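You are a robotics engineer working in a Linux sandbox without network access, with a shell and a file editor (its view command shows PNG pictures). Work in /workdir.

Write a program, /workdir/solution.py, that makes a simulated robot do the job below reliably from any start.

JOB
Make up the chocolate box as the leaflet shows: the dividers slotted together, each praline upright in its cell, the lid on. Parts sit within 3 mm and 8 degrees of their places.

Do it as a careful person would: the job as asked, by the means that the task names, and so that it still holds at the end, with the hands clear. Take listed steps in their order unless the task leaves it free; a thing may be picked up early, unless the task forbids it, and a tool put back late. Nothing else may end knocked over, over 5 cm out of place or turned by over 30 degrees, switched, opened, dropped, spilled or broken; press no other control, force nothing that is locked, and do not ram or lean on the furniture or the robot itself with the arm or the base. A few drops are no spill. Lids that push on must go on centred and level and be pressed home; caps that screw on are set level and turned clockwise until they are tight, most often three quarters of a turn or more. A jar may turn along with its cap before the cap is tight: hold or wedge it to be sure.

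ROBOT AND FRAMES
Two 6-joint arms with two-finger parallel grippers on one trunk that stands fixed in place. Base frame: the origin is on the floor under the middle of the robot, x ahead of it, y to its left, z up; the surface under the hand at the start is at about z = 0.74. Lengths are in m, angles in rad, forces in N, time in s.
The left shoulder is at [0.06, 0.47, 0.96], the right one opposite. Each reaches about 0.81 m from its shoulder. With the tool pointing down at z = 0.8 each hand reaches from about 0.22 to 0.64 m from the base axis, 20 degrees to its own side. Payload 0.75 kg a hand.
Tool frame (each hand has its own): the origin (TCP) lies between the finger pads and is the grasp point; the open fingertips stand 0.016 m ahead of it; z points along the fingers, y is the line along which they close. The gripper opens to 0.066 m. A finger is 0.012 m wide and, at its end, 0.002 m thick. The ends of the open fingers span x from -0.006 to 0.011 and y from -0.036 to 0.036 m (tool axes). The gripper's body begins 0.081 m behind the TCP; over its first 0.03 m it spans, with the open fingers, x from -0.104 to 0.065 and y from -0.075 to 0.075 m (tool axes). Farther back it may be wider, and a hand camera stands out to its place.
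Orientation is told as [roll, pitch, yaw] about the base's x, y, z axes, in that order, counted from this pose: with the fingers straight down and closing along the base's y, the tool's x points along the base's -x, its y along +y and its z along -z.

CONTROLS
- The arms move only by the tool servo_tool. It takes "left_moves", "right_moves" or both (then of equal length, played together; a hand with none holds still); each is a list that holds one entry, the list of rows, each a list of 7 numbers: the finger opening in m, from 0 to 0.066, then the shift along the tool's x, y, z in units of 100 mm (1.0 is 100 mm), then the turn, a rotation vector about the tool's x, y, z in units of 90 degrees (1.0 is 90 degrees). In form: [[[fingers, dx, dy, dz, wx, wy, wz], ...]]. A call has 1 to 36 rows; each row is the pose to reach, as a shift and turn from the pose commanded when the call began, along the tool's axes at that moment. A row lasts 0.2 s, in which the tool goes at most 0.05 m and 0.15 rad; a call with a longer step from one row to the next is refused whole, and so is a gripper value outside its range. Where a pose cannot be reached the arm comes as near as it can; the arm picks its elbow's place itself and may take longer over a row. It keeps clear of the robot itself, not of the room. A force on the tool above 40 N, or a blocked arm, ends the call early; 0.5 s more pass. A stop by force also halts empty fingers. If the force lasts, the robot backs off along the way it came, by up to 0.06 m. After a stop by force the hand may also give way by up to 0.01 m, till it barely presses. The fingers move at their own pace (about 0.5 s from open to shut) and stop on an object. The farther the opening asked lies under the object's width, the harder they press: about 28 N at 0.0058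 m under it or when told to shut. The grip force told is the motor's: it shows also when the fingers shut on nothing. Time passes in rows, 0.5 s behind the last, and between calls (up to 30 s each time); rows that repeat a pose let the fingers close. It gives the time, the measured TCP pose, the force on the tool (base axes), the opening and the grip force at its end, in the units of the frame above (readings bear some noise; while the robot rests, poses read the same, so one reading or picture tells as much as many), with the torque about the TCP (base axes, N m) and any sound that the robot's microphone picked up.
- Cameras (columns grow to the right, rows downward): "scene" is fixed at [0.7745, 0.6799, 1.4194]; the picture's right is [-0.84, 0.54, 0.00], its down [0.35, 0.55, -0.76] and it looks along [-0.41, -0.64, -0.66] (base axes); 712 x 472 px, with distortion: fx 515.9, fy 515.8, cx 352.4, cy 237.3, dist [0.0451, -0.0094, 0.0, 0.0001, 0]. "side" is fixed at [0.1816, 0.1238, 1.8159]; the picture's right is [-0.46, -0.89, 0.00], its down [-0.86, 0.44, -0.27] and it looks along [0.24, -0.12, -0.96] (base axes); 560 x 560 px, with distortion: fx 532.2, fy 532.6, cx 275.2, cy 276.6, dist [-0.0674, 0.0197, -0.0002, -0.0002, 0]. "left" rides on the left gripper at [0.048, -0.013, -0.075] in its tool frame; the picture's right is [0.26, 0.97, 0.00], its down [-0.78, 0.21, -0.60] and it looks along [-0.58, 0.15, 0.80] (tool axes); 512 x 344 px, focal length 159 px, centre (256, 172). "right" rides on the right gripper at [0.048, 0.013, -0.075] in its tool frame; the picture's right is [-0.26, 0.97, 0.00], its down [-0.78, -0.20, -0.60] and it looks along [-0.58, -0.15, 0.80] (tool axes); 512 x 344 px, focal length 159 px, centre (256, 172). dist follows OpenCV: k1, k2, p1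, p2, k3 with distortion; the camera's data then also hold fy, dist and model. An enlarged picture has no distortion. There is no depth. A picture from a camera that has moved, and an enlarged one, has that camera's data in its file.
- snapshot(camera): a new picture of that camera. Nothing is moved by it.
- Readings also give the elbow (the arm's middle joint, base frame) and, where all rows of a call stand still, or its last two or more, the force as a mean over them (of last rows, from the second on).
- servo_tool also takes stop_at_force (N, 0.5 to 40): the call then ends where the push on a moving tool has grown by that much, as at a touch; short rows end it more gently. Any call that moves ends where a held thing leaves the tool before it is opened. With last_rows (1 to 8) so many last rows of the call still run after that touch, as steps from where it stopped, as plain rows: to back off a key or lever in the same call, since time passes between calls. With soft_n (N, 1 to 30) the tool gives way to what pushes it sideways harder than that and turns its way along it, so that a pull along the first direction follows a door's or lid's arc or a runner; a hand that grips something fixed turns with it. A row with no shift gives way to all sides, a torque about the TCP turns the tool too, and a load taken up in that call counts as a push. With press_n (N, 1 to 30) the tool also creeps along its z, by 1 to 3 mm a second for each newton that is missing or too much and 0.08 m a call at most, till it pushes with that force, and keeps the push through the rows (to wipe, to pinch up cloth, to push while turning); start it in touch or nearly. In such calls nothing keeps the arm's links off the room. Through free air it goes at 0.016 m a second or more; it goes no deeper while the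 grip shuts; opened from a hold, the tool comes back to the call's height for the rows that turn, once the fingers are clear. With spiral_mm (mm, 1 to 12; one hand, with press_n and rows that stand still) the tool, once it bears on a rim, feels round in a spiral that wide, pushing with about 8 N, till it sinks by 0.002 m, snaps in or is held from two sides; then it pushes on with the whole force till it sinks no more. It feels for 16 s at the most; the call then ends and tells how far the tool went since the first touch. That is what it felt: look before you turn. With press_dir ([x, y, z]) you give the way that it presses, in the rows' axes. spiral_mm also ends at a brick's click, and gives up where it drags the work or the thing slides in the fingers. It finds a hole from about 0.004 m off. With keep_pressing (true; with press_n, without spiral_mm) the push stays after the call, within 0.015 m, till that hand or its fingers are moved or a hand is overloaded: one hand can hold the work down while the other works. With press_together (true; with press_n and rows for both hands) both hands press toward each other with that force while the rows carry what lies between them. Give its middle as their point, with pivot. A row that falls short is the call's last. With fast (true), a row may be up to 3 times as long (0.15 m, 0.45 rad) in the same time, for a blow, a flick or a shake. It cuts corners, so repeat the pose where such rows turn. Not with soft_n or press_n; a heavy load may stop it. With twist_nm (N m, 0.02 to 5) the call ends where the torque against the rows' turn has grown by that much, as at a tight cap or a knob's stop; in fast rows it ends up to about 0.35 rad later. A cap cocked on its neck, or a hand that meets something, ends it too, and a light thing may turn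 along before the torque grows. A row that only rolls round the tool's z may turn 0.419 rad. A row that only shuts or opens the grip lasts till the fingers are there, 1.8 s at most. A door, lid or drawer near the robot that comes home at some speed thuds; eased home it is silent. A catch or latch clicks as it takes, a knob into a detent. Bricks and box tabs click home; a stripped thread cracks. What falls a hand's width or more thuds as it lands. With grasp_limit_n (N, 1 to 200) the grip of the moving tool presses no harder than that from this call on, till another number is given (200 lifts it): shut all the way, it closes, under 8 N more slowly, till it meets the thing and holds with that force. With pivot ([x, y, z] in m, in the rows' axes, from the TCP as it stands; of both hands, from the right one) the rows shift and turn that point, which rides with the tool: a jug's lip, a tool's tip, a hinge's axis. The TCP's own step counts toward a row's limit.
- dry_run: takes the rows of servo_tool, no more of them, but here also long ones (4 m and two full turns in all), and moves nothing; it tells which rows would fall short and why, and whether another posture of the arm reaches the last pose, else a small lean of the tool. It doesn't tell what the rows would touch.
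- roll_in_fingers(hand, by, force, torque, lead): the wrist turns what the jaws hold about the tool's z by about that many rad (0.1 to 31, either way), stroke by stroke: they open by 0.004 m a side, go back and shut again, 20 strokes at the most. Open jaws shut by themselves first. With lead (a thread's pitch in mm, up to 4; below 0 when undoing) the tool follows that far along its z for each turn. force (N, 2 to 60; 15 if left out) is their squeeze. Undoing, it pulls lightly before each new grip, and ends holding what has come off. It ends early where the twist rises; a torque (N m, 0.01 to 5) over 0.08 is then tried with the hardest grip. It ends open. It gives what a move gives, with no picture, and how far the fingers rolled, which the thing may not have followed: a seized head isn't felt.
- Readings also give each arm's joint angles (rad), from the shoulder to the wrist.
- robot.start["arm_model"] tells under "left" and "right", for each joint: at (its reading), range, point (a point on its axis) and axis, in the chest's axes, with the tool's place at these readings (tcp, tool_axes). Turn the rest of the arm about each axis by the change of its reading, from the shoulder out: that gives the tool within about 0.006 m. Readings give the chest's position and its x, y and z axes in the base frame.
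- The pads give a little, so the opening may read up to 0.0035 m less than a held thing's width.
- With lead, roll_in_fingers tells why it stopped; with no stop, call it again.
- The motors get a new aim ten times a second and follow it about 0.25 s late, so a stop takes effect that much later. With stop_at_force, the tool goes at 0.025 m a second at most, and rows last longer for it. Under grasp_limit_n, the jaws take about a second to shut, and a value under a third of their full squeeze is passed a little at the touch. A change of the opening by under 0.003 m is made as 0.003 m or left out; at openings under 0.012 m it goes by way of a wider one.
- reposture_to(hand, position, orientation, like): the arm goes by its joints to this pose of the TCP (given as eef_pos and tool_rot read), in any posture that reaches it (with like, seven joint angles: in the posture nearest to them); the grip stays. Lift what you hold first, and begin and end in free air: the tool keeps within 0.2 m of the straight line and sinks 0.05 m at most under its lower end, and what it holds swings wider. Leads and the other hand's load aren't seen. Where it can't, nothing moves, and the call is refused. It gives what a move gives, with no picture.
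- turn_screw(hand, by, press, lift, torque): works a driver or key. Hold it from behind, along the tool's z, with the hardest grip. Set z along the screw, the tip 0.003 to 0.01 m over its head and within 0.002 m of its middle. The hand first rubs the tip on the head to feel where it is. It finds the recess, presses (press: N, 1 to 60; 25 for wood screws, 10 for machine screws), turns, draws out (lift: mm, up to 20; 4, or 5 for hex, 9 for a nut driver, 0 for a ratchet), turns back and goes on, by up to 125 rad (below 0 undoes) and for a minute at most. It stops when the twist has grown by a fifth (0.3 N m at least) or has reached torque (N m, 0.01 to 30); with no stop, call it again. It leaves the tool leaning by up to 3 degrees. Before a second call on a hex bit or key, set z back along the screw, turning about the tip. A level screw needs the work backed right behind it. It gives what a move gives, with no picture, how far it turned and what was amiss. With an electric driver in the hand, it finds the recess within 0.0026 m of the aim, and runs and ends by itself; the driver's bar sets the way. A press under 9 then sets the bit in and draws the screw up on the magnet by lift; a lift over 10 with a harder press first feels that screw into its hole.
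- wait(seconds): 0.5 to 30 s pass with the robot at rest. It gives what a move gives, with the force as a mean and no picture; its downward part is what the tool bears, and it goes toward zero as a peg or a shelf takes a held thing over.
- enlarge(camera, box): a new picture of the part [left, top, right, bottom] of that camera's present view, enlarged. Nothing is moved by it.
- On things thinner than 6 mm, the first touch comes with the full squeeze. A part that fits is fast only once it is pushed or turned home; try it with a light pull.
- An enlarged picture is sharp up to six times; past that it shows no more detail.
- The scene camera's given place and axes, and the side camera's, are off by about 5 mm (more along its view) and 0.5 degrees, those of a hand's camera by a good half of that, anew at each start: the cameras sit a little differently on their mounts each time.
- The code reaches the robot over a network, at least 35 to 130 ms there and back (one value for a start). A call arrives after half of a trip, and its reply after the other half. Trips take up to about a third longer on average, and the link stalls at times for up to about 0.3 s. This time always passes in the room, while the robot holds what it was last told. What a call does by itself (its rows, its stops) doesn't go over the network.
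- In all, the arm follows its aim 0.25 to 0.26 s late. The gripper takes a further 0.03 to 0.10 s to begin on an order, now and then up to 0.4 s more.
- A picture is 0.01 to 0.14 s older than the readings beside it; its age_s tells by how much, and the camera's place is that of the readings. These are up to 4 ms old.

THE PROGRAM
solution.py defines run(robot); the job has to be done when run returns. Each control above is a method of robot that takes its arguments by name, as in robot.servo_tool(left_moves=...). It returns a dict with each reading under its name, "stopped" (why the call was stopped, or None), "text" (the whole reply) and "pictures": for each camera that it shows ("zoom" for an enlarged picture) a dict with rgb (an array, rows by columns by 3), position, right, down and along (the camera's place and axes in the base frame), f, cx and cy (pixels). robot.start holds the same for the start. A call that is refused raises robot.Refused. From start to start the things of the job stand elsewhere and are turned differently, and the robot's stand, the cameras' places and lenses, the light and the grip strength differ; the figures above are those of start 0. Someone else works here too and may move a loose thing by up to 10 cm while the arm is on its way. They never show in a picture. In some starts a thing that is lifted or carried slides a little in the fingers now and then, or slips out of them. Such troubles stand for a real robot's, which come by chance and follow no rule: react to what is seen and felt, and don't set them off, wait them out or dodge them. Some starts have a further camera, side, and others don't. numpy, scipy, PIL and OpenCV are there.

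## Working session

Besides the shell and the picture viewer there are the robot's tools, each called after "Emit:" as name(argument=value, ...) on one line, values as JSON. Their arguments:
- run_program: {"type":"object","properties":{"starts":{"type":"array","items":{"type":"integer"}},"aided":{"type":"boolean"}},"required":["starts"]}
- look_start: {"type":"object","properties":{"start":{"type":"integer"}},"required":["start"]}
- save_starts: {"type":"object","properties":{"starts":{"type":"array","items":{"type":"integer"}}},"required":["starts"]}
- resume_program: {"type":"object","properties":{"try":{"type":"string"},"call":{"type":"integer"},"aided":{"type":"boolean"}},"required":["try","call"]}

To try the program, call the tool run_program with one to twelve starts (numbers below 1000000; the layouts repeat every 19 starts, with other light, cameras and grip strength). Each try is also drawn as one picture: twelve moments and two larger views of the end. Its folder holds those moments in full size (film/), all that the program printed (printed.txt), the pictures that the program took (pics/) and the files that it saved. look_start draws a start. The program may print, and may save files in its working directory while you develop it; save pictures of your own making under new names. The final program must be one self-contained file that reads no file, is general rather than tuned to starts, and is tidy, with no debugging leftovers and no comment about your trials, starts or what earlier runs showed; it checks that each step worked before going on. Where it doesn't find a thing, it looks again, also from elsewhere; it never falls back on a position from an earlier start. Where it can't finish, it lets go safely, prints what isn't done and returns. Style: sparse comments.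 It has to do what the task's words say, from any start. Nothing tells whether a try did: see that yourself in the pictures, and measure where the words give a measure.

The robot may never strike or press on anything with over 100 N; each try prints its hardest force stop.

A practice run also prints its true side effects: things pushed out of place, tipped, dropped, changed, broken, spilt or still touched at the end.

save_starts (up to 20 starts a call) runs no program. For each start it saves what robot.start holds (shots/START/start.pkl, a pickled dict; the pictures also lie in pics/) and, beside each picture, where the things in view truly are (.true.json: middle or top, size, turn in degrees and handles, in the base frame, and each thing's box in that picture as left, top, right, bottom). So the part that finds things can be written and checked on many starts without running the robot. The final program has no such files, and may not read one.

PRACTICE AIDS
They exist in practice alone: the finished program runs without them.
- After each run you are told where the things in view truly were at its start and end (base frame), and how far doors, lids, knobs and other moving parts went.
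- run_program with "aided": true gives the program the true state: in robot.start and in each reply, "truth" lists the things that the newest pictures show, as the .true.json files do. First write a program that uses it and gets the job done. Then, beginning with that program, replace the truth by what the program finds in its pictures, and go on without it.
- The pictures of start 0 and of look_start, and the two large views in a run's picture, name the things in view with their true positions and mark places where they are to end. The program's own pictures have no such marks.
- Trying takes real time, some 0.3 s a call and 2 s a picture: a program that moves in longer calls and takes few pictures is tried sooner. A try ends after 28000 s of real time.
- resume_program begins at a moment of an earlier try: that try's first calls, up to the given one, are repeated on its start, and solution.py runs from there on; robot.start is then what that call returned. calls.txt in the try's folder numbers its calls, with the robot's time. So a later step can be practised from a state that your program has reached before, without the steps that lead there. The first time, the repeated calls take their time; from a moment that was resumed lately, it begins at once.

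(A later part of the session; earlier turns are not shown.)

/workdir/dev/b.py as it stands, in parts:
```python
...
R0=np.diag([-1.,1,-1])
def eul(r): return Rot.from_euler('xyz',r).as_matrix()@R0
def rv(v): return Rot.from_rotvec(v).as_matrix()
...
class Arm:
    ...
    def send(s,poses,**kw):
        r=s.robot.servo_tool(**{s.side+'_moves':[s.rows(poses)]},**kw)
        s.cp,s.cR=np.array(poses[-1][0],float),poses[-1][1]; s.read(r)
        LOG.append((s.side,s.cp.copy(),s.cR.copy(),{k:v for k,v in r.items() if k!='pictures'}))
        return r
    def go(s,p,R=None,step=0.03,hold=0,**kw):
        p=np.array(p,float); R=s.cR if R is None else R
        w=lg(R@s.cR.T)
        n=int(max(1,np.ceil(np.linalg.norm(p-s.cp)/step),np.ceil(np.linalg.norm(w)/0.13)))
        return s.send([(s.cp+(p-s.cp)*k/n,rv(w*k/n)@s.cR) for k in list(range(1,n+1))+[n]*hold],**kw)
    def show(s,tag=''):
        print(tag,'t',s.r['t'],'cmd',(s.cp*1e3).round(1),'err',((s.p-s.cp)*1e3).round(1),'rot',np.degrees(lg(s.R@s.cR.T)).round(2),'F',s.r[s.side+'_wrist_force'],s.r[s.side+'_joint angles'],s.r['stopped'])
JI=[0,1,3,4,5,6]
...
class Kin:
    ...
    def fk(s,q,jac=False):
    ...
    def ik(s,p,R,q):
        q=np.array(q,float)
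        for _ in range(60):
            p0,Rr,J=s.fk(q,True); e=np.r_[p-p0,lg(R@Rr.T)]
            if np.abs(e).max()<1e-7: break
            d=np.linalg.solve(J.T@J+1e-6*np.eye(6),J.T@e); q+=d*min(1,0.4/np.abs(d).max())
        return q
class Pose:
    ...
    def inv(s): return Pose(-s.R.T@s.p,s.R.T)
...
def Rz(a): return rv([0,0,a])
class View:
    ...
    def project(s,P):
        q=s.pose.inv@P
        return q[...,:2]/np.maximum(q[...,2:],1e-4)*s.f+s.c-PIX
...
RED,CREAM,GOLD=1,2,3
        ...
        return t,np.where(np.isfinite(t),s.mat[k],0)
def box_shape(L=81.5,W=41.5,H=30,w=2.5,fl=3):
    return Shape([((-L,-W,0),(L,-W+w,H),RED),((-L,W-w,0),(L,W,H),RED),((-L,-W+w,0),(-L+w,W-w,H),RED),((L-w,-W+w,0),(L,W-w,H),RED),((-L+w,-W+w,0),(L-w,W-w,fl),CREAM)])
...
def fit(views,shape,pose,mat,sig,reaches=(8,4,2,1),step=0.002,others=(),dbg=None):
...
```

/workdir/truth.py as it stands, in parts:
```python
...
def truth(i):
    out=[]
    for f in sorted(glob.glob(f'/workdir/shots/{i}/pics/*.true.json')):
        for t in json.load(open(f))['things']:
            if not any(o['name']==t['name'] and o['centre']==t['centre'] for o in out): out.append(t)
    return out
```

View /workdir/v/a.png

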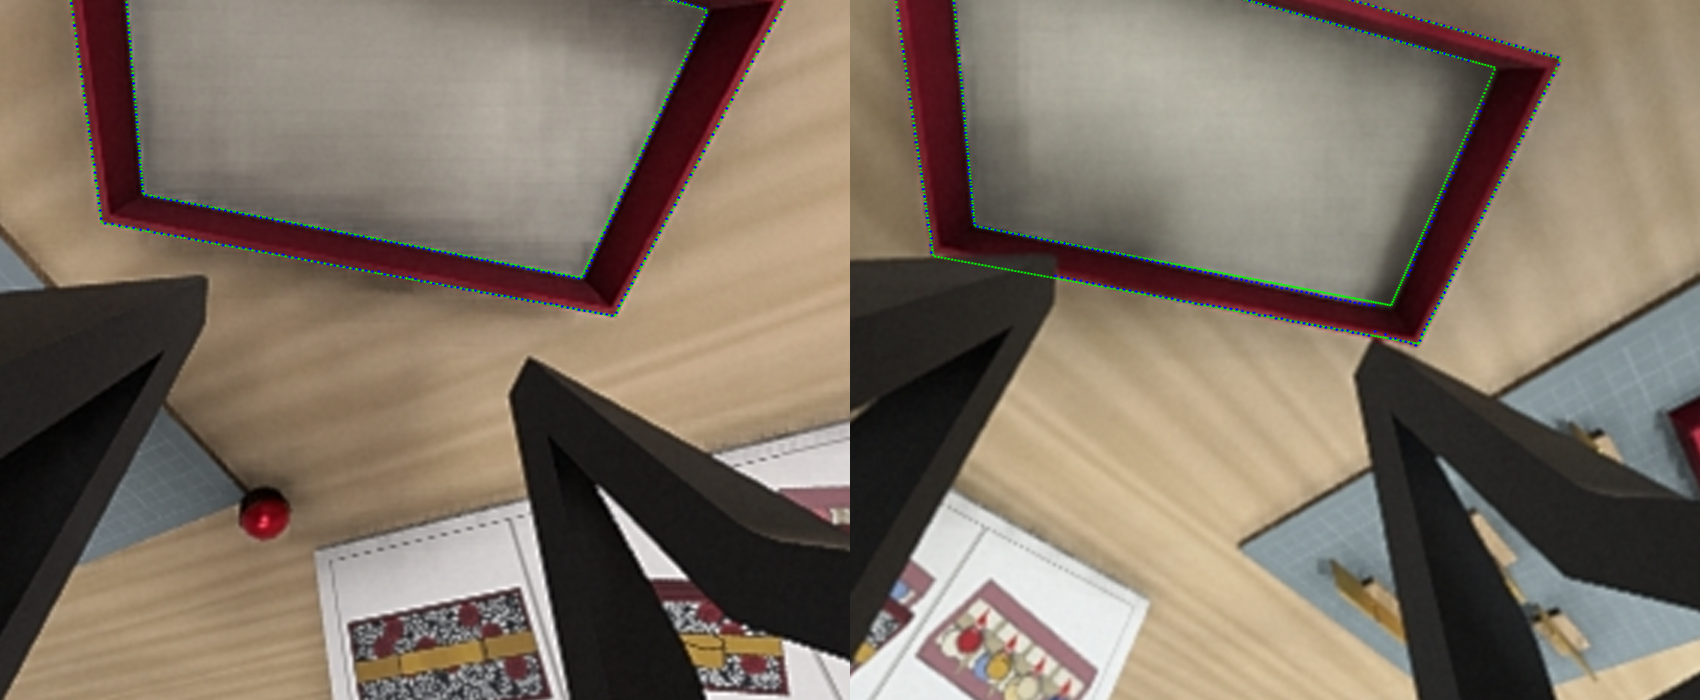

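```bash
cd /workdir/dev; python3 -c "import matplotlib; print(matplotlib.__version__)"; cat > t2.py <<'E'
from b import *
import sys; sys.path.append('..'); from truth import truth
np.set_printoptions(suppress=True,linewidth=200,precision=2)
S=box_shape(fl=4.4)
for st in (11,15):
    out=pickle.load(open(f'../runs/004_start{st}/sweep.pkl','rb'))
    K=Kin(pickle.load(open(f'../shots/{st}/start.pkl','rb')),'left')
    t=[t for t in truth(st) if t['name']=='chocolate box'][0]
    B=Pose([*t['centre'][:2],0.74],Rz(np.radians(t['yaw'])))
    p=B; res=[]
    for j,qc,r,pic in out:
        v=View(pic)
        p,q,C=fit([v],S,p,RED,[.02,.02,.02,.1,.1,.1],reaches=(20,8,4,2,1,1))
        T=Pose(r['left_eef_pos'],eul(r['left_tool_rot']))
        if not res: X=Pose(np.round((T.inv@v.pose).p,4),(T.inv@v.pose).R); print(X)
        Tt=B@p.inv@v.pose@X.inv
        qe=np.array(r['left_joint angles'])[JI]
        res.append((j,qc,qe,K.ik(Tt.p,Tt.R,qe),Tt.p,q,r['left_wrist_force']))
    pickle.dump(res,open(f'sw{st}.pkl','wb'))
    q0=res[-1][1]; print('q0',q0,'true-enc',np.degrees(res[-1][3]-res[-1][2]))
    for j in range(6):
        rr=[x for x in res if x[0]==j]
        print('joint',j)
        for k,n in ((1,'cmd '),(2,'enc '),(3,'true')):
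            off=0 if k<3 else np.mean([x[3][j]-x[2][j] for x in rr])
            print(' ',n,' '.join('%5.2f'%np.degrees(x[k][j]-q0[j]-off) for x in rr))
E
python3 t2.py
```

```text
<[ 47.3 -12.9 -74.9] [-31.26 -24.09  72.39]>
q0 [0.71 0.74 1.17 0.   1.23 0.08] true-enc [ 0.06  0.31 -0.04 -0.19  0.14 -2.63]
joint 0
  cmd   1.28  0.80  0.64  0.48  0.32  0.16  0.00 -0.16 -0.32 -0.48 -0.64 -0.80 -1.28 -0.80 -0.64 -0.48 -0.32 -0.16  0.00  0.16  0.32  0.48  0.64  0.80  0.00
  enc   1.50  0.81  0.59  0.59  0.41  0.30  0.13  0.01 -0.22 -0.27 -0.50 -0.68 -1.19 -1.02 -0.90 -0.68 -0.39 -0.27 -0.10 -0.10  0.13  0.18  0.41  0.59  0.01
  true  1.50  0.80  0.62  0.58  0.38  0.33  0.14 -0.01 -0.20 -0.32 -0.48 -0.70 -1.14 -1.03 -0.93 -0.65 -0.43 -0.24 -0.10 -0.06  0.10  0.20  0.38  0.61 -0.01
joint 1
  cmd   2.40  1.50  1.20  0.90  0.60  0.30  0.00 -0.30 -0.60 -0.90 -1.20 -1.50 -2.40 -1.50 -1.20 -0.90 -0.60 -0.30  0.00  0.30  0.60  0.90  1.20  1.50  0.00
  enc   2.02  2.08  2.02  2.02  2.02  1.68  1.39  0.99  0.82  0.47 -0.21 -0.21 -1.07 -1.07 -1.07 -1.07 -0.67 -0.67 -0.21 -0.10  0.19  0.70  0.70  0.99  0.99
  true  2.03  2.06  2.02  2.00  1.94  1.65  1.43  1.01  0.78  0.54 -0.17 -0.20 -1.05 -1.09 -1.06 -1.07 -0.73 -0.70 -0.23 -0.13  0.26  0.67  0.70  1.02  1.01
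joint 2
  cmd   2.40  1.50  1.20  0.90  0.60  0.30  0.00 -0.30 -0.60 -0.90 -1.20 -1.50 -2.40 -1.50 -1.20 -0.90 -0.60 -0.30  0.00  0.30  0.60  0.90  1.20  1.50  0.00
  enc   2.09  1.06  1.06  0.89  0.26  0.26 -0.55 -0.66 -0.83 -0.83 -1.06 -1.52 -2.32 -2.32 -2.26 -1.63 -1.46 -0.95 -0.95 -0.32 -0.32  0.08  0.37  0.89 -0.43
  true  2.21  1.16  1.10  0.86  0.32  0.24 -0.59 -0.59 -0.85 -0.92 -1.07 -1.52 -2.32 -2.30 -2.26 -1.60 -1.45 -0.98 -0.90 -0.40 -0.31  0.04  0.32  0.84 -0.50
joint 3
  cmd   1.75  1.00  0.75  0.50  0.25  0.00 -0.25 -0.50 -0.75 -1.00 -1.75 -1.00 -0.75 -0.50 -0.25  0.00  0.25  0.50  0.75  1.00  0.00
  enc   1.71  0.80  0.80  0.80  0.40  0.11 -0.29 -0.29 -0.58 -0.98 -1.61 -1.09 -0.81 -0.81 -0.41 -0.29 -0.01  0.40  0.40  0.68 -0.01
  true  1.65  0.79  0.78  0.77  0.42  0.07 -0.22 -0.25 -0.61 -0.98 -1.64 -1.14 -0.76 -0.73 -0.40 -0.40  0.08  0.36  0.38  0.73 -0.01
joint 4
  cmd   1.75  1.00  0.75  0.50  0.25  0.00 -0.25 -0.50 -0.75 -1.00 -1.75 -1.00 -0.75 -0.50 -0.25  0.00  0.25  0.50  0.75  1.00  0.00
  enc   1.47  1.47  1.19  0.50  0.50  0.16  0.16  0.10 -0.30 -0.42 -1.62 -1.51 -0.70 -0.70 -0.70  0.10  0.10  0.50  0.50  0.56  0.39
  true  1.47  1.47  1.17  0.52  0.55  0.24  0.25  0.11 -0.32 -0.51 -1.57 -1.53 -0.76 -0.83 -0.71  0.12  0.14  0.50  0.49  0.61  0.34
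joint 5
  cmd   1.40  0.80  0.60  0.40  0.20  0.00 -0.20 -0.40 -0.60 -0.80 -1.40 -0.80 -0.60 -0.40 -0.20  0.00  0.20  0.40  0.60  0.80  0.00
  enc   0.94  0.94  0.54  0.54  0.14  0.14 -0.26 -0.26 -0.55 -0.55 -1.46 -1.06 -1.06 -0.72 -0.43 -0.43 -0.14  0.26  0.26  0.49  0.14
  true  1.02  1.05  0.56  0.58  0.17  0.19 -0.22 -0.17 -0.63 -0.60 -1.39 -1.09 -1.09 -0.79 -0.52 -0.51 -0.13  0.21  0.21  0.48  0.13
<[ 49.3 -11.8 -74.7] [-31.13 -23.86  72.4 ]>
q0 [0.59 0.74 1.18 0.   1.22 1.22] true-enc [-0.85  0.44 -1.08  1.07  1.36 -3.27]
joint 0
  cmd   1.28  0.80  0.64  0.48  0.32  0.16  0.00 -0.16 -0.32 -0.48 -0.64 -0.80 -1.28 -0.80 -0.64 -0.48 -0.32 -0.16  0.00  0.16  0.32  0.48  0.64  0.80  0.00
  enc   1.39  0.88  0.88  0.76  0.59  0.36  0.19 -0.10 -0.10 -0.44 -0.44 -0.50 -1.24 -0.90 -0.73 -0.73 -0.50 -0.33 -0.21 -0.04  0.07  0.30  0.48  0.70 -0.04
  true  1.49  0.93  0.93  0.82  0.62  0.38  0.25 -0.11 -0.15 -0.43 -0.47 -0.59 -1.33 -1.04 -0.84 -0.72 -0.52 -0.28 -0.25 -0.05  0.13  0.31  0.52  0.70  0.03
joint 1
  cmd   2.40  1.50  1.20  0.90  0.60  0.30  0.00 -0.30 -0.60 -0.90 -1.20 -1.50 -2.40 -1.50 -1.20 -0.90 -0.60 -0.30  0.00  0.30  0.60  0.90  1.20  1.50  0.00
  enc   1.92  1.92  1.92  1.92  1.86  1.86  1.75  1.35  1.06  0.83  0.54  0.26 -0.66 -0.66 -0.66 -0.66 -0.66 -0.66 -0.26 -0.14  0.43  0.66  0.95  1.35  1.35
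  true  1.93  1.91  1.93  1.87  1.97  1.88  1.79  1.42  1.08  0.76  0.55  0.25 -0.67 -0.66 -0.72 -0.63 -0.66 -0.65 -0.34 -0.16  0.45  0.59  0.95  1.33  1.42
joint 2
  cmd   2.40  1.50  1.20  0.90  0.60  0.30  0.00 -0.30 -0.60 -0.90 -1.20 -1.50 -2.40 -1.50 -1.20 -0.90 -0.60 -0.30  0.00  0.30  0.60  0.90  1.20  1.50  0.00
  enc   1.66  1.43  1.32  1.14  0.63  0.46  0.11 -0.57 -0.57 -0.86 -1.26 -1.89 -2.58 -2.18 -1.55 -1.26 -1.15 -1.09 -0.35 -0.35 -0.06 -0.06  0.46  0.74  0.11
  true  1.77  1.53  1.43  1.15  0.78  0.58  0.15 -0.69 -0.53 -0.94 -1.29 -1.94 -2.71 -2.29 -1.73 -1.28 -1.10 -1.17 -0.48 -0.30 -0.08 -0.05  0.44  0.83  0.21
joint 3
  cmd   1.75  1.00  0.75  0.50  0.25  0.00 -0.25 -0.50 -0.75 -1.00 -1.75 -1.00 -0.75 -0.50 -0.25  0.00  0.25  0.50  0.75  1.00  0.00
  enc   1.67  1.15  1.15  0.75  0.47  0.47  0.07  0.07 -0.62 -0.62 -1.37 -1.14 -0.62 -0.62 -0.45  0.07  0.07  0.52  0.52  0.75  0.35
  true  1.52  1.10  1.09  0.73  0.42  0.37  0.04  0.01 -0.59 -0.60 -1.20 -1.01 -0.60 -0.59 -0.44  0.08  0.05  0.55  0.57  0.77  0.38
joint 4
  cmd   1.75  1.00  0.75  0.50  0.25  0.00 -0.25 -0.50 -0.75 -1.00 -1.75 -1.00 -0.75 -0.50 -0.25  0.00  0.25  0.50  0.75  1.00  0.00
  enc   1.81  1.81  1.29  1.29  0.38  0.38  0.32  0.32 -0.08 -0.08 -1.17 -1.11 -0.42 -0.42 -0.19 -0.19  0.61  0.61  0.89  1.01  0.38
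  true  1.68  1.69  1.26  1.29  0.32  0.34  0.37  0.33 -0.03 -0.07 -1.08 -1.01 -0.25 -0.32 -0.23 -0.07  0.53  0.52  0.83  0.92  0.40
joint 5
  cmd   1.40  0.80  0.60  0.40  0.20  0.00 -0.20 -0.40 -0.60 -0.80 -1.40 -0.80 -0.60 -0.40 -0.20  0.00  0.20  0.40  0.60  0.80  0.00
  enc   1.32  1.04  0.75  0.75  0.75  0.06  0.06 -0.28 -0.28 -0.57 -1.03 -1.14 -0.57 -0.57 -0.34 -0.34 -0.34  0.12  0.35  0.35  0.12
  true  1.37  1.02  0.74  0.74  0.74  0.06  0.05 -0.24 -0.24 -0.53 -1.08 -1.13 -0.58 -0.55 -0.37 -0.36 -0.32  0.14  0.31  0.32  0.12Traceback (most recent call last):
  File "<string>", line 1, in <module>
    import matplotlib; print(matplotlib.__version__)
    ^^^^^^^^^^^^^^^^^
ModuleNotFoundError: No module named 'matplotlib'
```

```bash
cd /workdir/dev; python3 -c "
import pickle,numpy as np
res=pickle.load(open('sw11.pkl','rb'))
q0=res[-1][1]
for j in range(6): print(j,' '.join('%.1f'%np.degrees(x[2][j]-q0[j]) if x[0]!=j else '.' for x in res[::2]))
"; sed -i 's/w=2.5,fl=3/w=2.5,fl=4.4/' vis0.py; cat base0.py kin0.py vis0.py > b.py; cd ..; cat dev/b.py > solution.py; cat >> solution.py <<'E'
def run(robot):
    T={t['name']:t for t in robot.start['truth']}
    L=Arm(robot,'left'); K=Kin(robot.start,'left')
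    b=np.array(T['chocolate box']['centre']); yaw=np.radians(T['chocolate box']['yaw']+90); yaw=(yaw+np.pi/2)%np.pi-np.pi/2
    R=Rz(yaw)@R0
    p=np.array([b[0],b[1],0.84])+Rz(yaw)@[0.02,0.01,0]
    L.go(p+[0,0,0.06],R); L.go(p,hold=2)
    q0=K.ik(p,R,np.array(L.r['left_joint angles'])[JI])
    B=Pose([b[0],b[1],0.74],Rz(np.radians(T['chocolate box']['yaw']))); S=box_shape()
    st={'p':B}; out=[]
    def true_q():
        v=View(robot.snapshot(camera='left')['pictures']['left'])
        st['p'],q,C=fit([v],S,st['p'],RED,[.02,.02,.02,.1,.1,.1],reaches=(20,8,4,2,1,1))
        if 'X' not in st: st['X']=Pose(L.p,L.R).inv@v.pose; st['B']=st['p']
        Tt=st['B']@st['p'].inv@v.pose@st['X'].inv
        return K.ik(Tt.p,Tt.R,q0),Tt.p
    true_q()
    sg=np.array([1,1,1,1,-1,1.])
    def mv(q,n=1,hold=0):
        a=K.ik(L.cp,L.cR,q0); L.send([K.fk(a+(q-a)*k/n) for k in list(range(1,n+1))+[n]*hold])
    for name,back,n,hold in [('fast',[1,2.5,2,1.5,1.5,1.5],1,0),('fasthold',[1,2.5,2,1.5,1.5,1.5],1,3),('slow',[1,2.5,2,1.5,1.5,1.5],8,0)]:
        rs=[];ps=[]
        for k in range(10):
            mv(q0-sg*np.radians(back)); mv(q0,n,hold); q,P=true_q(); rs.append(np.degrees(q-q0)); ps.append(P*1e3)
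        print(name,'mean',np.mean(rs,0).round(2),'sd',np.std(rs,0).round(3),'sd mm',np.std(ps,0).round(2))
        print(np.array(rs).T.round(2)[[0,3,4]])
    rs=[]
    for k in range(6):
        mv(q0); rs.append(np.degrees(true_q()[0]-q0))
    print('still',np.std(rs,0).round(3))
    for j in (0,3,4):
        rs=[]
        for k in range(24):
            q=q0.copy(); q[j]+=sg[j]*np.radians(0.05*k); mv(q); rs.append(sg[j]*np.degrees(true_q()[0]-q0)[j])
        print('creep',j,' '.join('%.2f'%x for x in rs))
        mv(q0-sg*np.radians(back)); mv(q0)
E
```

```text
0 . . . . . . . . . . . . . 0.0 0.0 0.0 0.0 0.0 0.0 0.0 0.0 0.0 0.0 0.0 0.0 0.0 0.0 0.0 0.0 0.0 0.0 0.0 0.0 0.0 0.0 0.0 0.0 0.0 0.0 0.0 0.0 0.0 0.0 0.0 0.0 0.0 0.0 0.0 0.0 -0.1 0.0 0.0 -0.1 -0.1 0.0 -0.1 0.0 0.0 -0.1 -0.1 -0.1 -0.1 -0.1 -0.1 -0.1 -0.1 -0.1 -0.1 -0.1
1 0.2 0.2 0.2 0.2 0.2 0.2 0.2 0.2 0.2 0.2 0.2 0.2 0.2 . . . . . . . . . . . . 1.0 0.9 0.9 0.9 0.8 0.8 0.8 0.8 0.7 0.7 0.7 0.7 0.7 0.7 0.6 0.6 0.6 0.6 0.6 0.6 0.6 0.6 0.6 0.6 0.5 0.5 0.5 0.5 0.5 0.5 0.5 0.5 0.5 0.4 0.4 0.4 0.4 0.4 0.4 0.4 0.4 0.4 0.4 0.4
2 -1.3 -0.7 -0.5 -0.3 -0.3 -0.3 -0.3 -0.1 -0.1 -0.3 -0.3 -0.3 -0.3 -0.3 -0.3 -0.3 -0.3 -0.3 -0.1 -0.1 -0.1 -0.3 -0.3 -0.3 -0.3 . . . . . . . . . . . . . -0.5 -0.5 -0.5 -0.5 -0.5 -0.5 -0.5 -0.5 -0.5 -0.5 -0.4 -0.4 -0.3 -0.3 -0.4 -0.4 -0.4 -0.3 -0.3 -0.3 -0.3 -0.3 -0.3 -0.3 -0.4 -0.4 -0.5 -0.5 -0.5 -0.5 -0.5
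3 -0.2 -0.0 -0.0 -0.0 -0.0 -0.1 -0.1 -0.1 -0.1 -0.1 -0.1 -0.1 -0.1 -0.0 -0.1 -0.1 -0.1 -0.2 -0.2 -0.1 -0.1 -0.1 -0.0 -0.1 -0.1 -0.1 -0.1 -0.1 -0.1 -0.0 -0.0 -0.0 -0.0 -0.1 -0.1 -0.1 -0.1 -0.1 . . . . . . . . . . -0.0 -0.0 -0.1 -0.1 -0.2 -0.1 -0.1 -0.1 -0.2 -0.0 -0.0 -0.0 -0.0 -0.0 -0.0 -0.0 -0.0 -0.0 -0.0 -0.0 -0.0
4 0.7 0.2 0.1 -0.0 0.1 0.1 0.3 -0.0 0.3 0.4 0.4 0.4 0.4 0.3 0.4 0.2 0.3 0.4 0.2 0.2 0.1 0.3 0.2 0.2 0.1 0.1 0.5 0.5 0.6 0.5 0.3 0.3 0.2 0.1 0.2 0.1 0.2 0.5 0.5 0.4 0.4 0.4 0.4 0.1 0.1 0.1 0.2 0.3 . . . . . . . . . . . 0.4 0.4 0.4 0.4 0.5 0.5 0.5 0.5 0.4 0.3
5 0.1 -0.3 0.1 0.1 0.1 0.1 0.1 -0.0 0.1 0.1 0.1 -0.0 -0.0 -0.0 0.1 0.1 0.1 0.1 0.1 0.1 0.3 0.3 0.1 0.3 0.3 -0.1 -0.1 -0.1 -0.0 -0.0 -0.0 -0.0 -0.0 -0.0 -0.0 -0.0 0.1 0.1 0.1 0.1 0.1 0.1 0.3 -0.1 0.1 0.1 -0.0 -0.0 0.1 0.1 0.1 0.1 0.1 0.1 0.1 0.1 0.3 0.1 0.1 . . . . . . . . . .
```

Emit:
run_program(starts=[11], aided=true)

```text
start 11: the program ran to its end; ended at 157 s after 255 calls; force stops 0; side effects: none; picture: runs/005_start11/film.png
truly, at the start (base frame, m): chocolate box middle [0.428, 0.139, 0.755], turned -126.0 degrees; long divider middle [0.517, 0.431, 0.756], turned -79.0 degrees; short divider middle [0.433, 0.496, 0.756], turned -79.0 degrees; short divider middle [0.455, 0.378, 0.756], turned -79.0 degrees; short divider middle [0.393, 0.356, 0.756], turned -79.0 degrees; red praline middle [0.558, 0.011, 0.754], turned -88.0 degrees; gold praline middle [0.312, -0.265, 0.756], turned -143.0 degrees; blue praline middle [0.399, -0.248, 0.757], turned 4.0 degrees; white praline middle [0.31, -0.035, 0.756], turned 141.0 degrees; blue praline middle [0.363, -0.205, 0.757], turned -176.0 degrees; white praline middle [0.473, -0.224, 0.756], turned -6.0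 degrees; gold praline middle [0.472, -0.013, 0.756], turned 63.0 degrees; red praline middle [0.274, -0.144, 0.756], turned 13.0 degrees; chocolate box lid middle [0.303, 0.51, 0.765], turned 91.0 degrees; chocolate box parts board middle [0.407, -0.141, 0.743], turned -88.0 degrees; chocolate box parts board middle [0.4, 0.429, 0.746], turned -79.0 degrees
truly, at the end (base frame, m): chocolate box middle [0.428, 0.139, 0.755], turned -126.0 degrees; long divider middle [0.517, 0.431, 0.756], turned -79.0 degrees; short divider middle [0.433, 0.496, 0.756], turned -79.0 degrees; short divider middle [0.455, 0.378, 0.756], turned -79.0 degrees; short divider middle [0.393, 0.356, 0.756], turned -79.0 degrees; red praline middle [0.558, 0.011, 0.754], turned -88.0 degrees; gold praline middle [0.312, -0.265, 0.756], turned -143.0 degrees; blue praline middle [0.399, -0.248, 0.757], turned 4.0 degrees; white praline middle [0.31, -0.035, 0.756], turned 141.0 degrees; blue praline middle [0.363, -0.205, 0.757], turned -176.0 degrees; white praline middle [0.473, -0.224, 0.756], turned -6.0 degrees; gold praline middle [0.472, -0.013, 0.756], turned 63.0 degrees; red praline middle [0.274, -0.144, 0.756], turned 13.0 degrees; chocolate box lid middle [0.303, 0.51, 0.765], turned 91.0 degrees; chocolate box leaflet middle [0.717, 0.215, 0.873], turned -95.0 degrees; chocolate box parts board middle [0.407, -0.141, 0.743], turned -88.0 degrees
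fast mean [-0.11 -0.39 -0.56 -0.27  0.3  -0.03] sd [0.103 0.266 0.28  0.121 0.144 0.111] sd mm [0.76 0.64 1.16]
[[ 0.04 -0.28 -0.06 -0.25 -0.08 -0.19 -0.05  0.04 -0.1  -0.14]
 [-0.48 -0.3  -0.16 -0.09 -0.22 -0.25 -0.31 -0.42 -0.35 -0.1 ]
 [ 0.5   0.26  0.28  0.41  0.4   0.33  0.17  0.02  0.16  0.46]]
fasthold mean [-0.01 -0.48 -0.44 -0.24  0.4   0.09] sd [0.172 0.212 0.358 0.162 0.249 0.241] sd mm [0.89 1.31 1.43]
[[-0.23 -0.17 -0.13  0.02 -0.   -0.23  0.04  0.15  0.24  0.25]
 [-0.13 -0.38 -0.05 -0.39 -0.26 -0.   -0.04 -0.25 -0.48 -0.37]
 [ 0.36  0.32  0.38  0.42  0.6   0.24 -0.05  0.23  0.55  0.94]]
slow mean [-0.2  -0.35 -0.58 -0.19  0.26 -0.17] sd [0.061 0.137 0.243 0.08  0.19  0.208] sd mm [0.38 0.68 0.48]
[[-0.23 -0.28 -0.11 -0.19 -0.13 -0.18 -0.17 -0.21 -0.22 -0.33]
 [-0.05 -0.21 -0.2  -0.1  -0.31 -0.18 -0.34 -0.19 -0.2  -0.16]
 [ 0.24 -0.07  0.58  0.25  0.15  0.54  0.06  0.39  0.26  0.19]]
still [0.022 0.024 0.078 0.021 0.047 0.029]
creep 0 -0.28 -0.26 -0.10 -0.03 -0.03 0.06 0.13 0.12 0.15 0.12 0.23 0.22 0.32 0.34 0.44 0.44 0.44 0.67 0.69 0.74 0.74 0.81 0.87 0.96
creep 3 -0.35 -0.27 -0.30 -0.24 -0.31 0.02 0.10 0.11 0.13 0.10 0.12 0.12 0.11 0.36 0.36 0.36 0.33 0.54 0.62 0.63 0.60 0.64 0.67 0.67
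creep 4 -0.16 -0.13 -0.12 -0.13 -0.12 -0.12 -0.23 0.07 0.06 0.06 0.03 0.07 0.06 0.08 0.08 0.25 0.28 0.23 0.26 0.25 0.23 0.42 0.43 0.41
```

```bash
cd /workdir; cat dev/b.py > solution.py; cat >> solution.py <<'E'
def zoom(robot,cam,v,P,half,name):
    u=v.project(np.array(P)); h=max(half*v.f/(v.pose.inv@np.array(P))[2],10)
    box=[int(max(0,u[0]-h)),int(max(0,u[1]-h*v.h/v.w)),int(min(v.w,u[0]+h)),int(min(v.h,u[1]+h*v.h/v.w))]
    pic=robot.enlarge(camera=cam,box=box)['pictures']['zoom']; Z[name]=pic
    return View(pic)
Z={}
def run(robot):
    T={t['name']:t for t in robot.start['truth']}
    L=Arm(robot,'left'); K=Kin(robot.start,'left'); Rr=Arm(robot,'right')
    b=np.array(T['chocolate box']['centre']); yaw=np.radians(T['chocolate box']['yaw']+90); yaw=(yaw+np.pi/2)%np.pi-np.pi/2
    R=Rz(yaw)@R0
    p=np.array([b[0],b[1],0.84])+Rz(yaw)@[0.02,0.01,0]
    L.go(p+[0,0,0.06],R); L.go(p+[0,0,0.01],step=0.01)
    B=Pose([b[0],b[1],0.74],Rz(np.radians(T['chocolate box']['yaw']))); S=box_shape()
    st={'p':B}
    rad=b[:2]-[0.06,0.47]; F=Rz(np.arctan2(rad[1],rad[0]))
    def true_p():
        v=View(robot.snapshot(camera='left')['pictures']['left'])
        st['p'],q,C=fit([v],S,st['p'],RED,[.02,.02,.02,.1,.1,.1],reaches=(20,8,4,2,1,1))
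        if 'X' not in st: st['X']=Pose(L.p,L.R).inv@v.pose; st['B']=st['p']
        return (st['B']@st['p'].inv@v.pose@st['X'].inv)@np.array([0,0,0.025])@F*1e3
    true_p()
    np.set_printoptions(linewidth=200,suppress=True)
    for dz,n,m in [(0.3,1,20),(1,1,16),(2,1,10),(2,4,10),(4,4,8)]:
        L.go(p+[0,0,0.03]); L.go(p+[0,0,0.008],step=0.005); ps=[true_p()]
        for k in range(m):
            L.go(L.cp-[0,0,dz*1e-3],step=dz*1e-3/n*1.001); ps.append(true_p())
        d=np.diff(ps,axis=0); print(dz,n,'mean',d.mean(0).round(2),'sd',d.std(0).round(2),'spread',np.std(ps,0).round(2)[:2])
    def snap(n):
        Z[n]=robot.snapshot(camera='left')['pictures']['left']; return View(Z[n])
    lf=[t for t in L.r.get('truth',[]) if 'leaflet' in t['name']]
    L.go([0.47,0.1,0.93],R0); v=snap('leaf0')
    L.go([0.52,0.1,0.93],rv([0,-0.6,0])@R0); v=snap('leaf1'); zoom(robot,'left',v,[0.77,0.096,0.87],0.22,'leaf2')
    for nm in ('long divider','short divider'):
        t=T[nm]; c=np.array(t['centre']); a=np.radians(t['yaw']+90)
        L.go(c+Rz(a)@[-0.0,0.01,0.11],Rz(a)@R0)
        L.go(c+Rz(a)@[-0.03,0.01,0.05],Rz(a)@R0); v=snap(nm+'0')
        zoom(robot,'left',v,c,0.09 if 'long' in nm else 0.05,nm+'1'); zoom(robot,'left',v,c,0.025,nm+'2')
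        L.go(c+Rz(a)@[-0.0,0.01,0.11],Rz(a)@R0)
    t=T['chocolate box lid']; c=np.array(t['centre']); a=np.radians(t['yaw']+90); a=(a+np.pi/2)%np.pi-np.pi/2
    L.go(c+Rz(a)@[0.0,0.01,0.09],Rz(a)@R0); v=snap('lid0'); zoom(robot,'left',v,c,0.1,'lid1');zoom(robot,'left',v,c,0.05,'lid2')
    L.go([0.36,0.2,0.95],R0)
    sc=View(robot.start['pictures']['scene'])
    P=np.array([0.42,0.13,0.93]); d=P-sc.pose.p; a=np.arctan2(d[1],d[0]); el=np.arctan2(-d[2],np.hypot(*d[:2]))
    print('az',a,'el',el)
    hz=rv(np.array([-np.sin(a),np.cos(a),0])*el)
    for k,(roll,gap) in enumerate([(0,0.066),(0,0.026),(0,0.0),(-np.pi/2,0.0)]):
        L.gap=gap; L.go(P,hz@Rz(a+roll-np.pi)@R0 if a>1.5 else hz@Rz(a+roll)@R0,hold=4); L.show()
        zoom(robot,'scene',sc,L.p-L.R[:,2]*0.03,0.1,f'fin{k}'); Z[f'fin{k}']['tool']=(L.p,L.R); snap(f'own{k}')
    pickle.dump(Z,open('z.pkl','wb'))
E
```

```text
(no output)
```

Emit:
run_program(starts=[15], aided=true)

```text
start 15: the program ran to its end; ended at 111 s after 180 calls; force stops 0; side effects: none; picture: runs/006_start15/film.png
truly, at the start (base frame, m): chocolate box middle [0.475, 0.146, 0.755], turned -54.0 degrees; long divider middle [0.563, 0.42, 0.756], turned -90.0 degrees; short divider middle [0.493, 0.5, 0.756], turned -90.0 degrees; short divider middle [0.493, 0.38, 0.756], turned -90.0 degrees; short divider middle [0.428, 0.37, 0.756], turned -90.0 degrees; red praline middle [0.454, -0.141, 0.756], turned -175.0 degrees; gold praline middle [0.516, -0.061, 0.756], turned -81.0 degrees; blue praline middle [0.473, -0.265, 0.757], turned 0.0 degrees; white praline middle [0.429, -0.269, 0.756], turned -166.0 degrees; blue praline middle [0.345, -0.084, 0.757], turned -169.0 degrees; white praline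 middle [0.567, -0.067, 0.756], turned -76.0 degrees; gold praline middle [0.314, 0.015, 0.752], turned 179.0 degrees; red praline middle [0.411, 0.004, 0.754], turned -44.0 degrees; chocolate box lid middle [0.35, 0.44, 0.765], turned -90.0 degrees; chocolate box parts board middle [0.429, -0.145, 0.743], turned -91.0 degrees; chocolate box parts board middle [0.448, 0.44, 0.746], turned -90.0 degrees
truly, at the end (base frame, m): chocolate box middle [0.475, 0.146, 0.755], turned -54.0 degrees; long divider middle [0.563, 0.42, 0.756], turned -90.0 degrees; short divider middle [0.493, 0.5, 0.756], turned -90.0 degrees; short divider middle [0.493, 0.38, 0.756], turned -90.0 degrees; short divider middle [0.428, 0.37, 0.756], turned -90.0 degrees; red praline middle [0.454, -0.141, 0.756], turned -175.0 degrees; gold praline middle [0.516, -0.061, 0.756], turned -81.0 degrees; blue praline middle [0.473, -0.265, 0.757], turned 0.0 degrees; white praline middle [0.429, -0.269, 0.756], turned -166.0 degrees; blue praline middle [0.345, -0.084, 0.757], turned -169.0 degrees; white praline middle [0.567, -0.067, 0.756], turned -76.0 degrees; gold praline middle [0.314, 0.015, 0.752], turned 179.0 degrees; red praline middle [0.411, 0.004, 0.754], turned -44.0 degrees; chocolate box lid middle [0.35, 0.44, 0.765], turned -90.0 degrees; chocolate box parts board middle [0.429, -0.145, 0.743], turned -91.0 degrees; chocolate box parts board middle [0.448, 0.44, 0.746], turned -90.0 degrees
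0.3 1 mean [-0.04  0.   -0.34] sd [0.21 0.03 0.28] spread [0.31 0.04]
1 1 mean [ 0.09  0.02 -0.81] sd [0.38 0.03 0.45] spread [0.51 0.1 ]
2 1 mean [ 0.07  0.04 -1.72] sd [0.31 0.04 0.66] spread [0.29 0.14]
2 4 mean [ 0.04  0.04 -1.77] sd [0.3  0.04 0.74] spread [0.27 0.12]
4 4 mean [ 0.09  0.1  -3.86] sd [0.29 0.04 0.52] spread [0.31 0.26]
az -1.1988264903492714 el 0.6910074328385659
 t 102.6 cmd [420. 130. 930.] err [-11.5  14.2   4.3] rot [-4.58 -6.69 12.03] F [-15.1, 16.5, -2.2] [0.813, 0.967, 0.0, 0.532, -0.182, 2.189, -0.216] None
 t 104.5 cmd [420. 130. 930.] err [-11.4  14.1   4.3] rot [-4.58 -6.69 12.03] F [-11.2, 11.0, -1.4] [0.813, 0.969, 0.0, 0.531, -0.182, 2.189, -0.216] None
 t 106.4 cmd [420. 130. 930.] err [-11.4  14.    4.3] rot [-4.58 -6.69 12.03] F [-11.4, 12.5, -1.9] [0.813, 0.969, 0.0, 0.531, -0.182, 2.189, -0.216] None
 t 110.5 cmd [420. 130. 930.] err [-10.7  13.5   2.7] rot [-4.52 -6.74 12.03] F [1.5, -1.3, 1.1] [0.813, 0.976, 0.0, 0.524, -0.183, 2.189, -1.787] None
```

```bash
cd /workdir/dev; cat > mont.py <<'E'
import cv2,numpy as np
def mont(ims,cols,w=None,out='/workdir/v/a.png',labels=None):
    w=w or ims[0].shape[1]
    ims=[cv2.resize(np.ascontiguousarray(i),(w,int(i.shape[0]*w/i.shape[1])),interpolation=cv2.INTER_AREA if i.shape[1]>w else cv2.INTER_CUBIC) for i in ims]
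    if labels:
        for i,l in zip(ims,labels): cv2.putText(i,str(l),(4,16),0,0.55,(0,255,0),2)
    h=max(i.shape[0] for i in ims); ims=[np.pad(i,((0,h-i.shape[0]),(0,0),(0,0))) for i in ims]
    while len(ims)%cols: ims.append(ims[0]*0)
    cv2.imwrite(out,np.vstack([np.hstack(ims[r:r+cols]) for r in range(0,len(ims),cols)]))
E
python3 -c "
import pickle; from mont import *
Z=pickle.load(open('../runs/006_start15/z.pkl','rb'))
ks=['leaf2','long divider1','long divider2','short divider1','short divider2','lid1']
mont([Z[k]['rgb'][...,::-1] for k in ks],2,760,labels=ks)
ks=['fin0','fin1','fin2','fin3','own1','own2']
mont([Z[k]['rgb'][...,::-1] for k in ks],2,712,'/workdir/v/b.png',labels=ks)
print({k:(v['rgb'].shape,v['f']) for k,v in Z.items()})
"
```

```text
{'leaf0': ((344, 512, 3), 159.4), 'leaf1': ((344, 512, 3), 159.4), 'leaf2': ((344, 512, 3), 391.7), 'long divider0': ((344, 512, 3), 159.4), 'long divider1': ((344, 512, 3), 421.9), 'long divider2': ((344, 512, 3), 1523.4), 'short divider0': ((344, 512, 3), 159.4), 'short divider1': ((344, 512, 3), 755.8), 'short divider2': ((344, 512, 3), 1511.6), 'lid0': ((344, 512, 3), 159.4), 'lid1': ((344, 512, 3), 410.2), 'lid2': ((344, 512, 3), 818.5), 'fin0': ((475, 712, 3), 3089.6), 'own0': ((344, 512, 3), 159.4), 'fin1': ((475, 712, 3), 3089.6), 'own1': ((344, 512, 3), 159.4), 'fin2': ((475, 712, 3), 3089.6), 'own2': ((344, 512, 3), 159.4), 'fin3': ((475, 712, 3), 3089.6), 'own3': ((344, 512, 3), 159.4)}
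```

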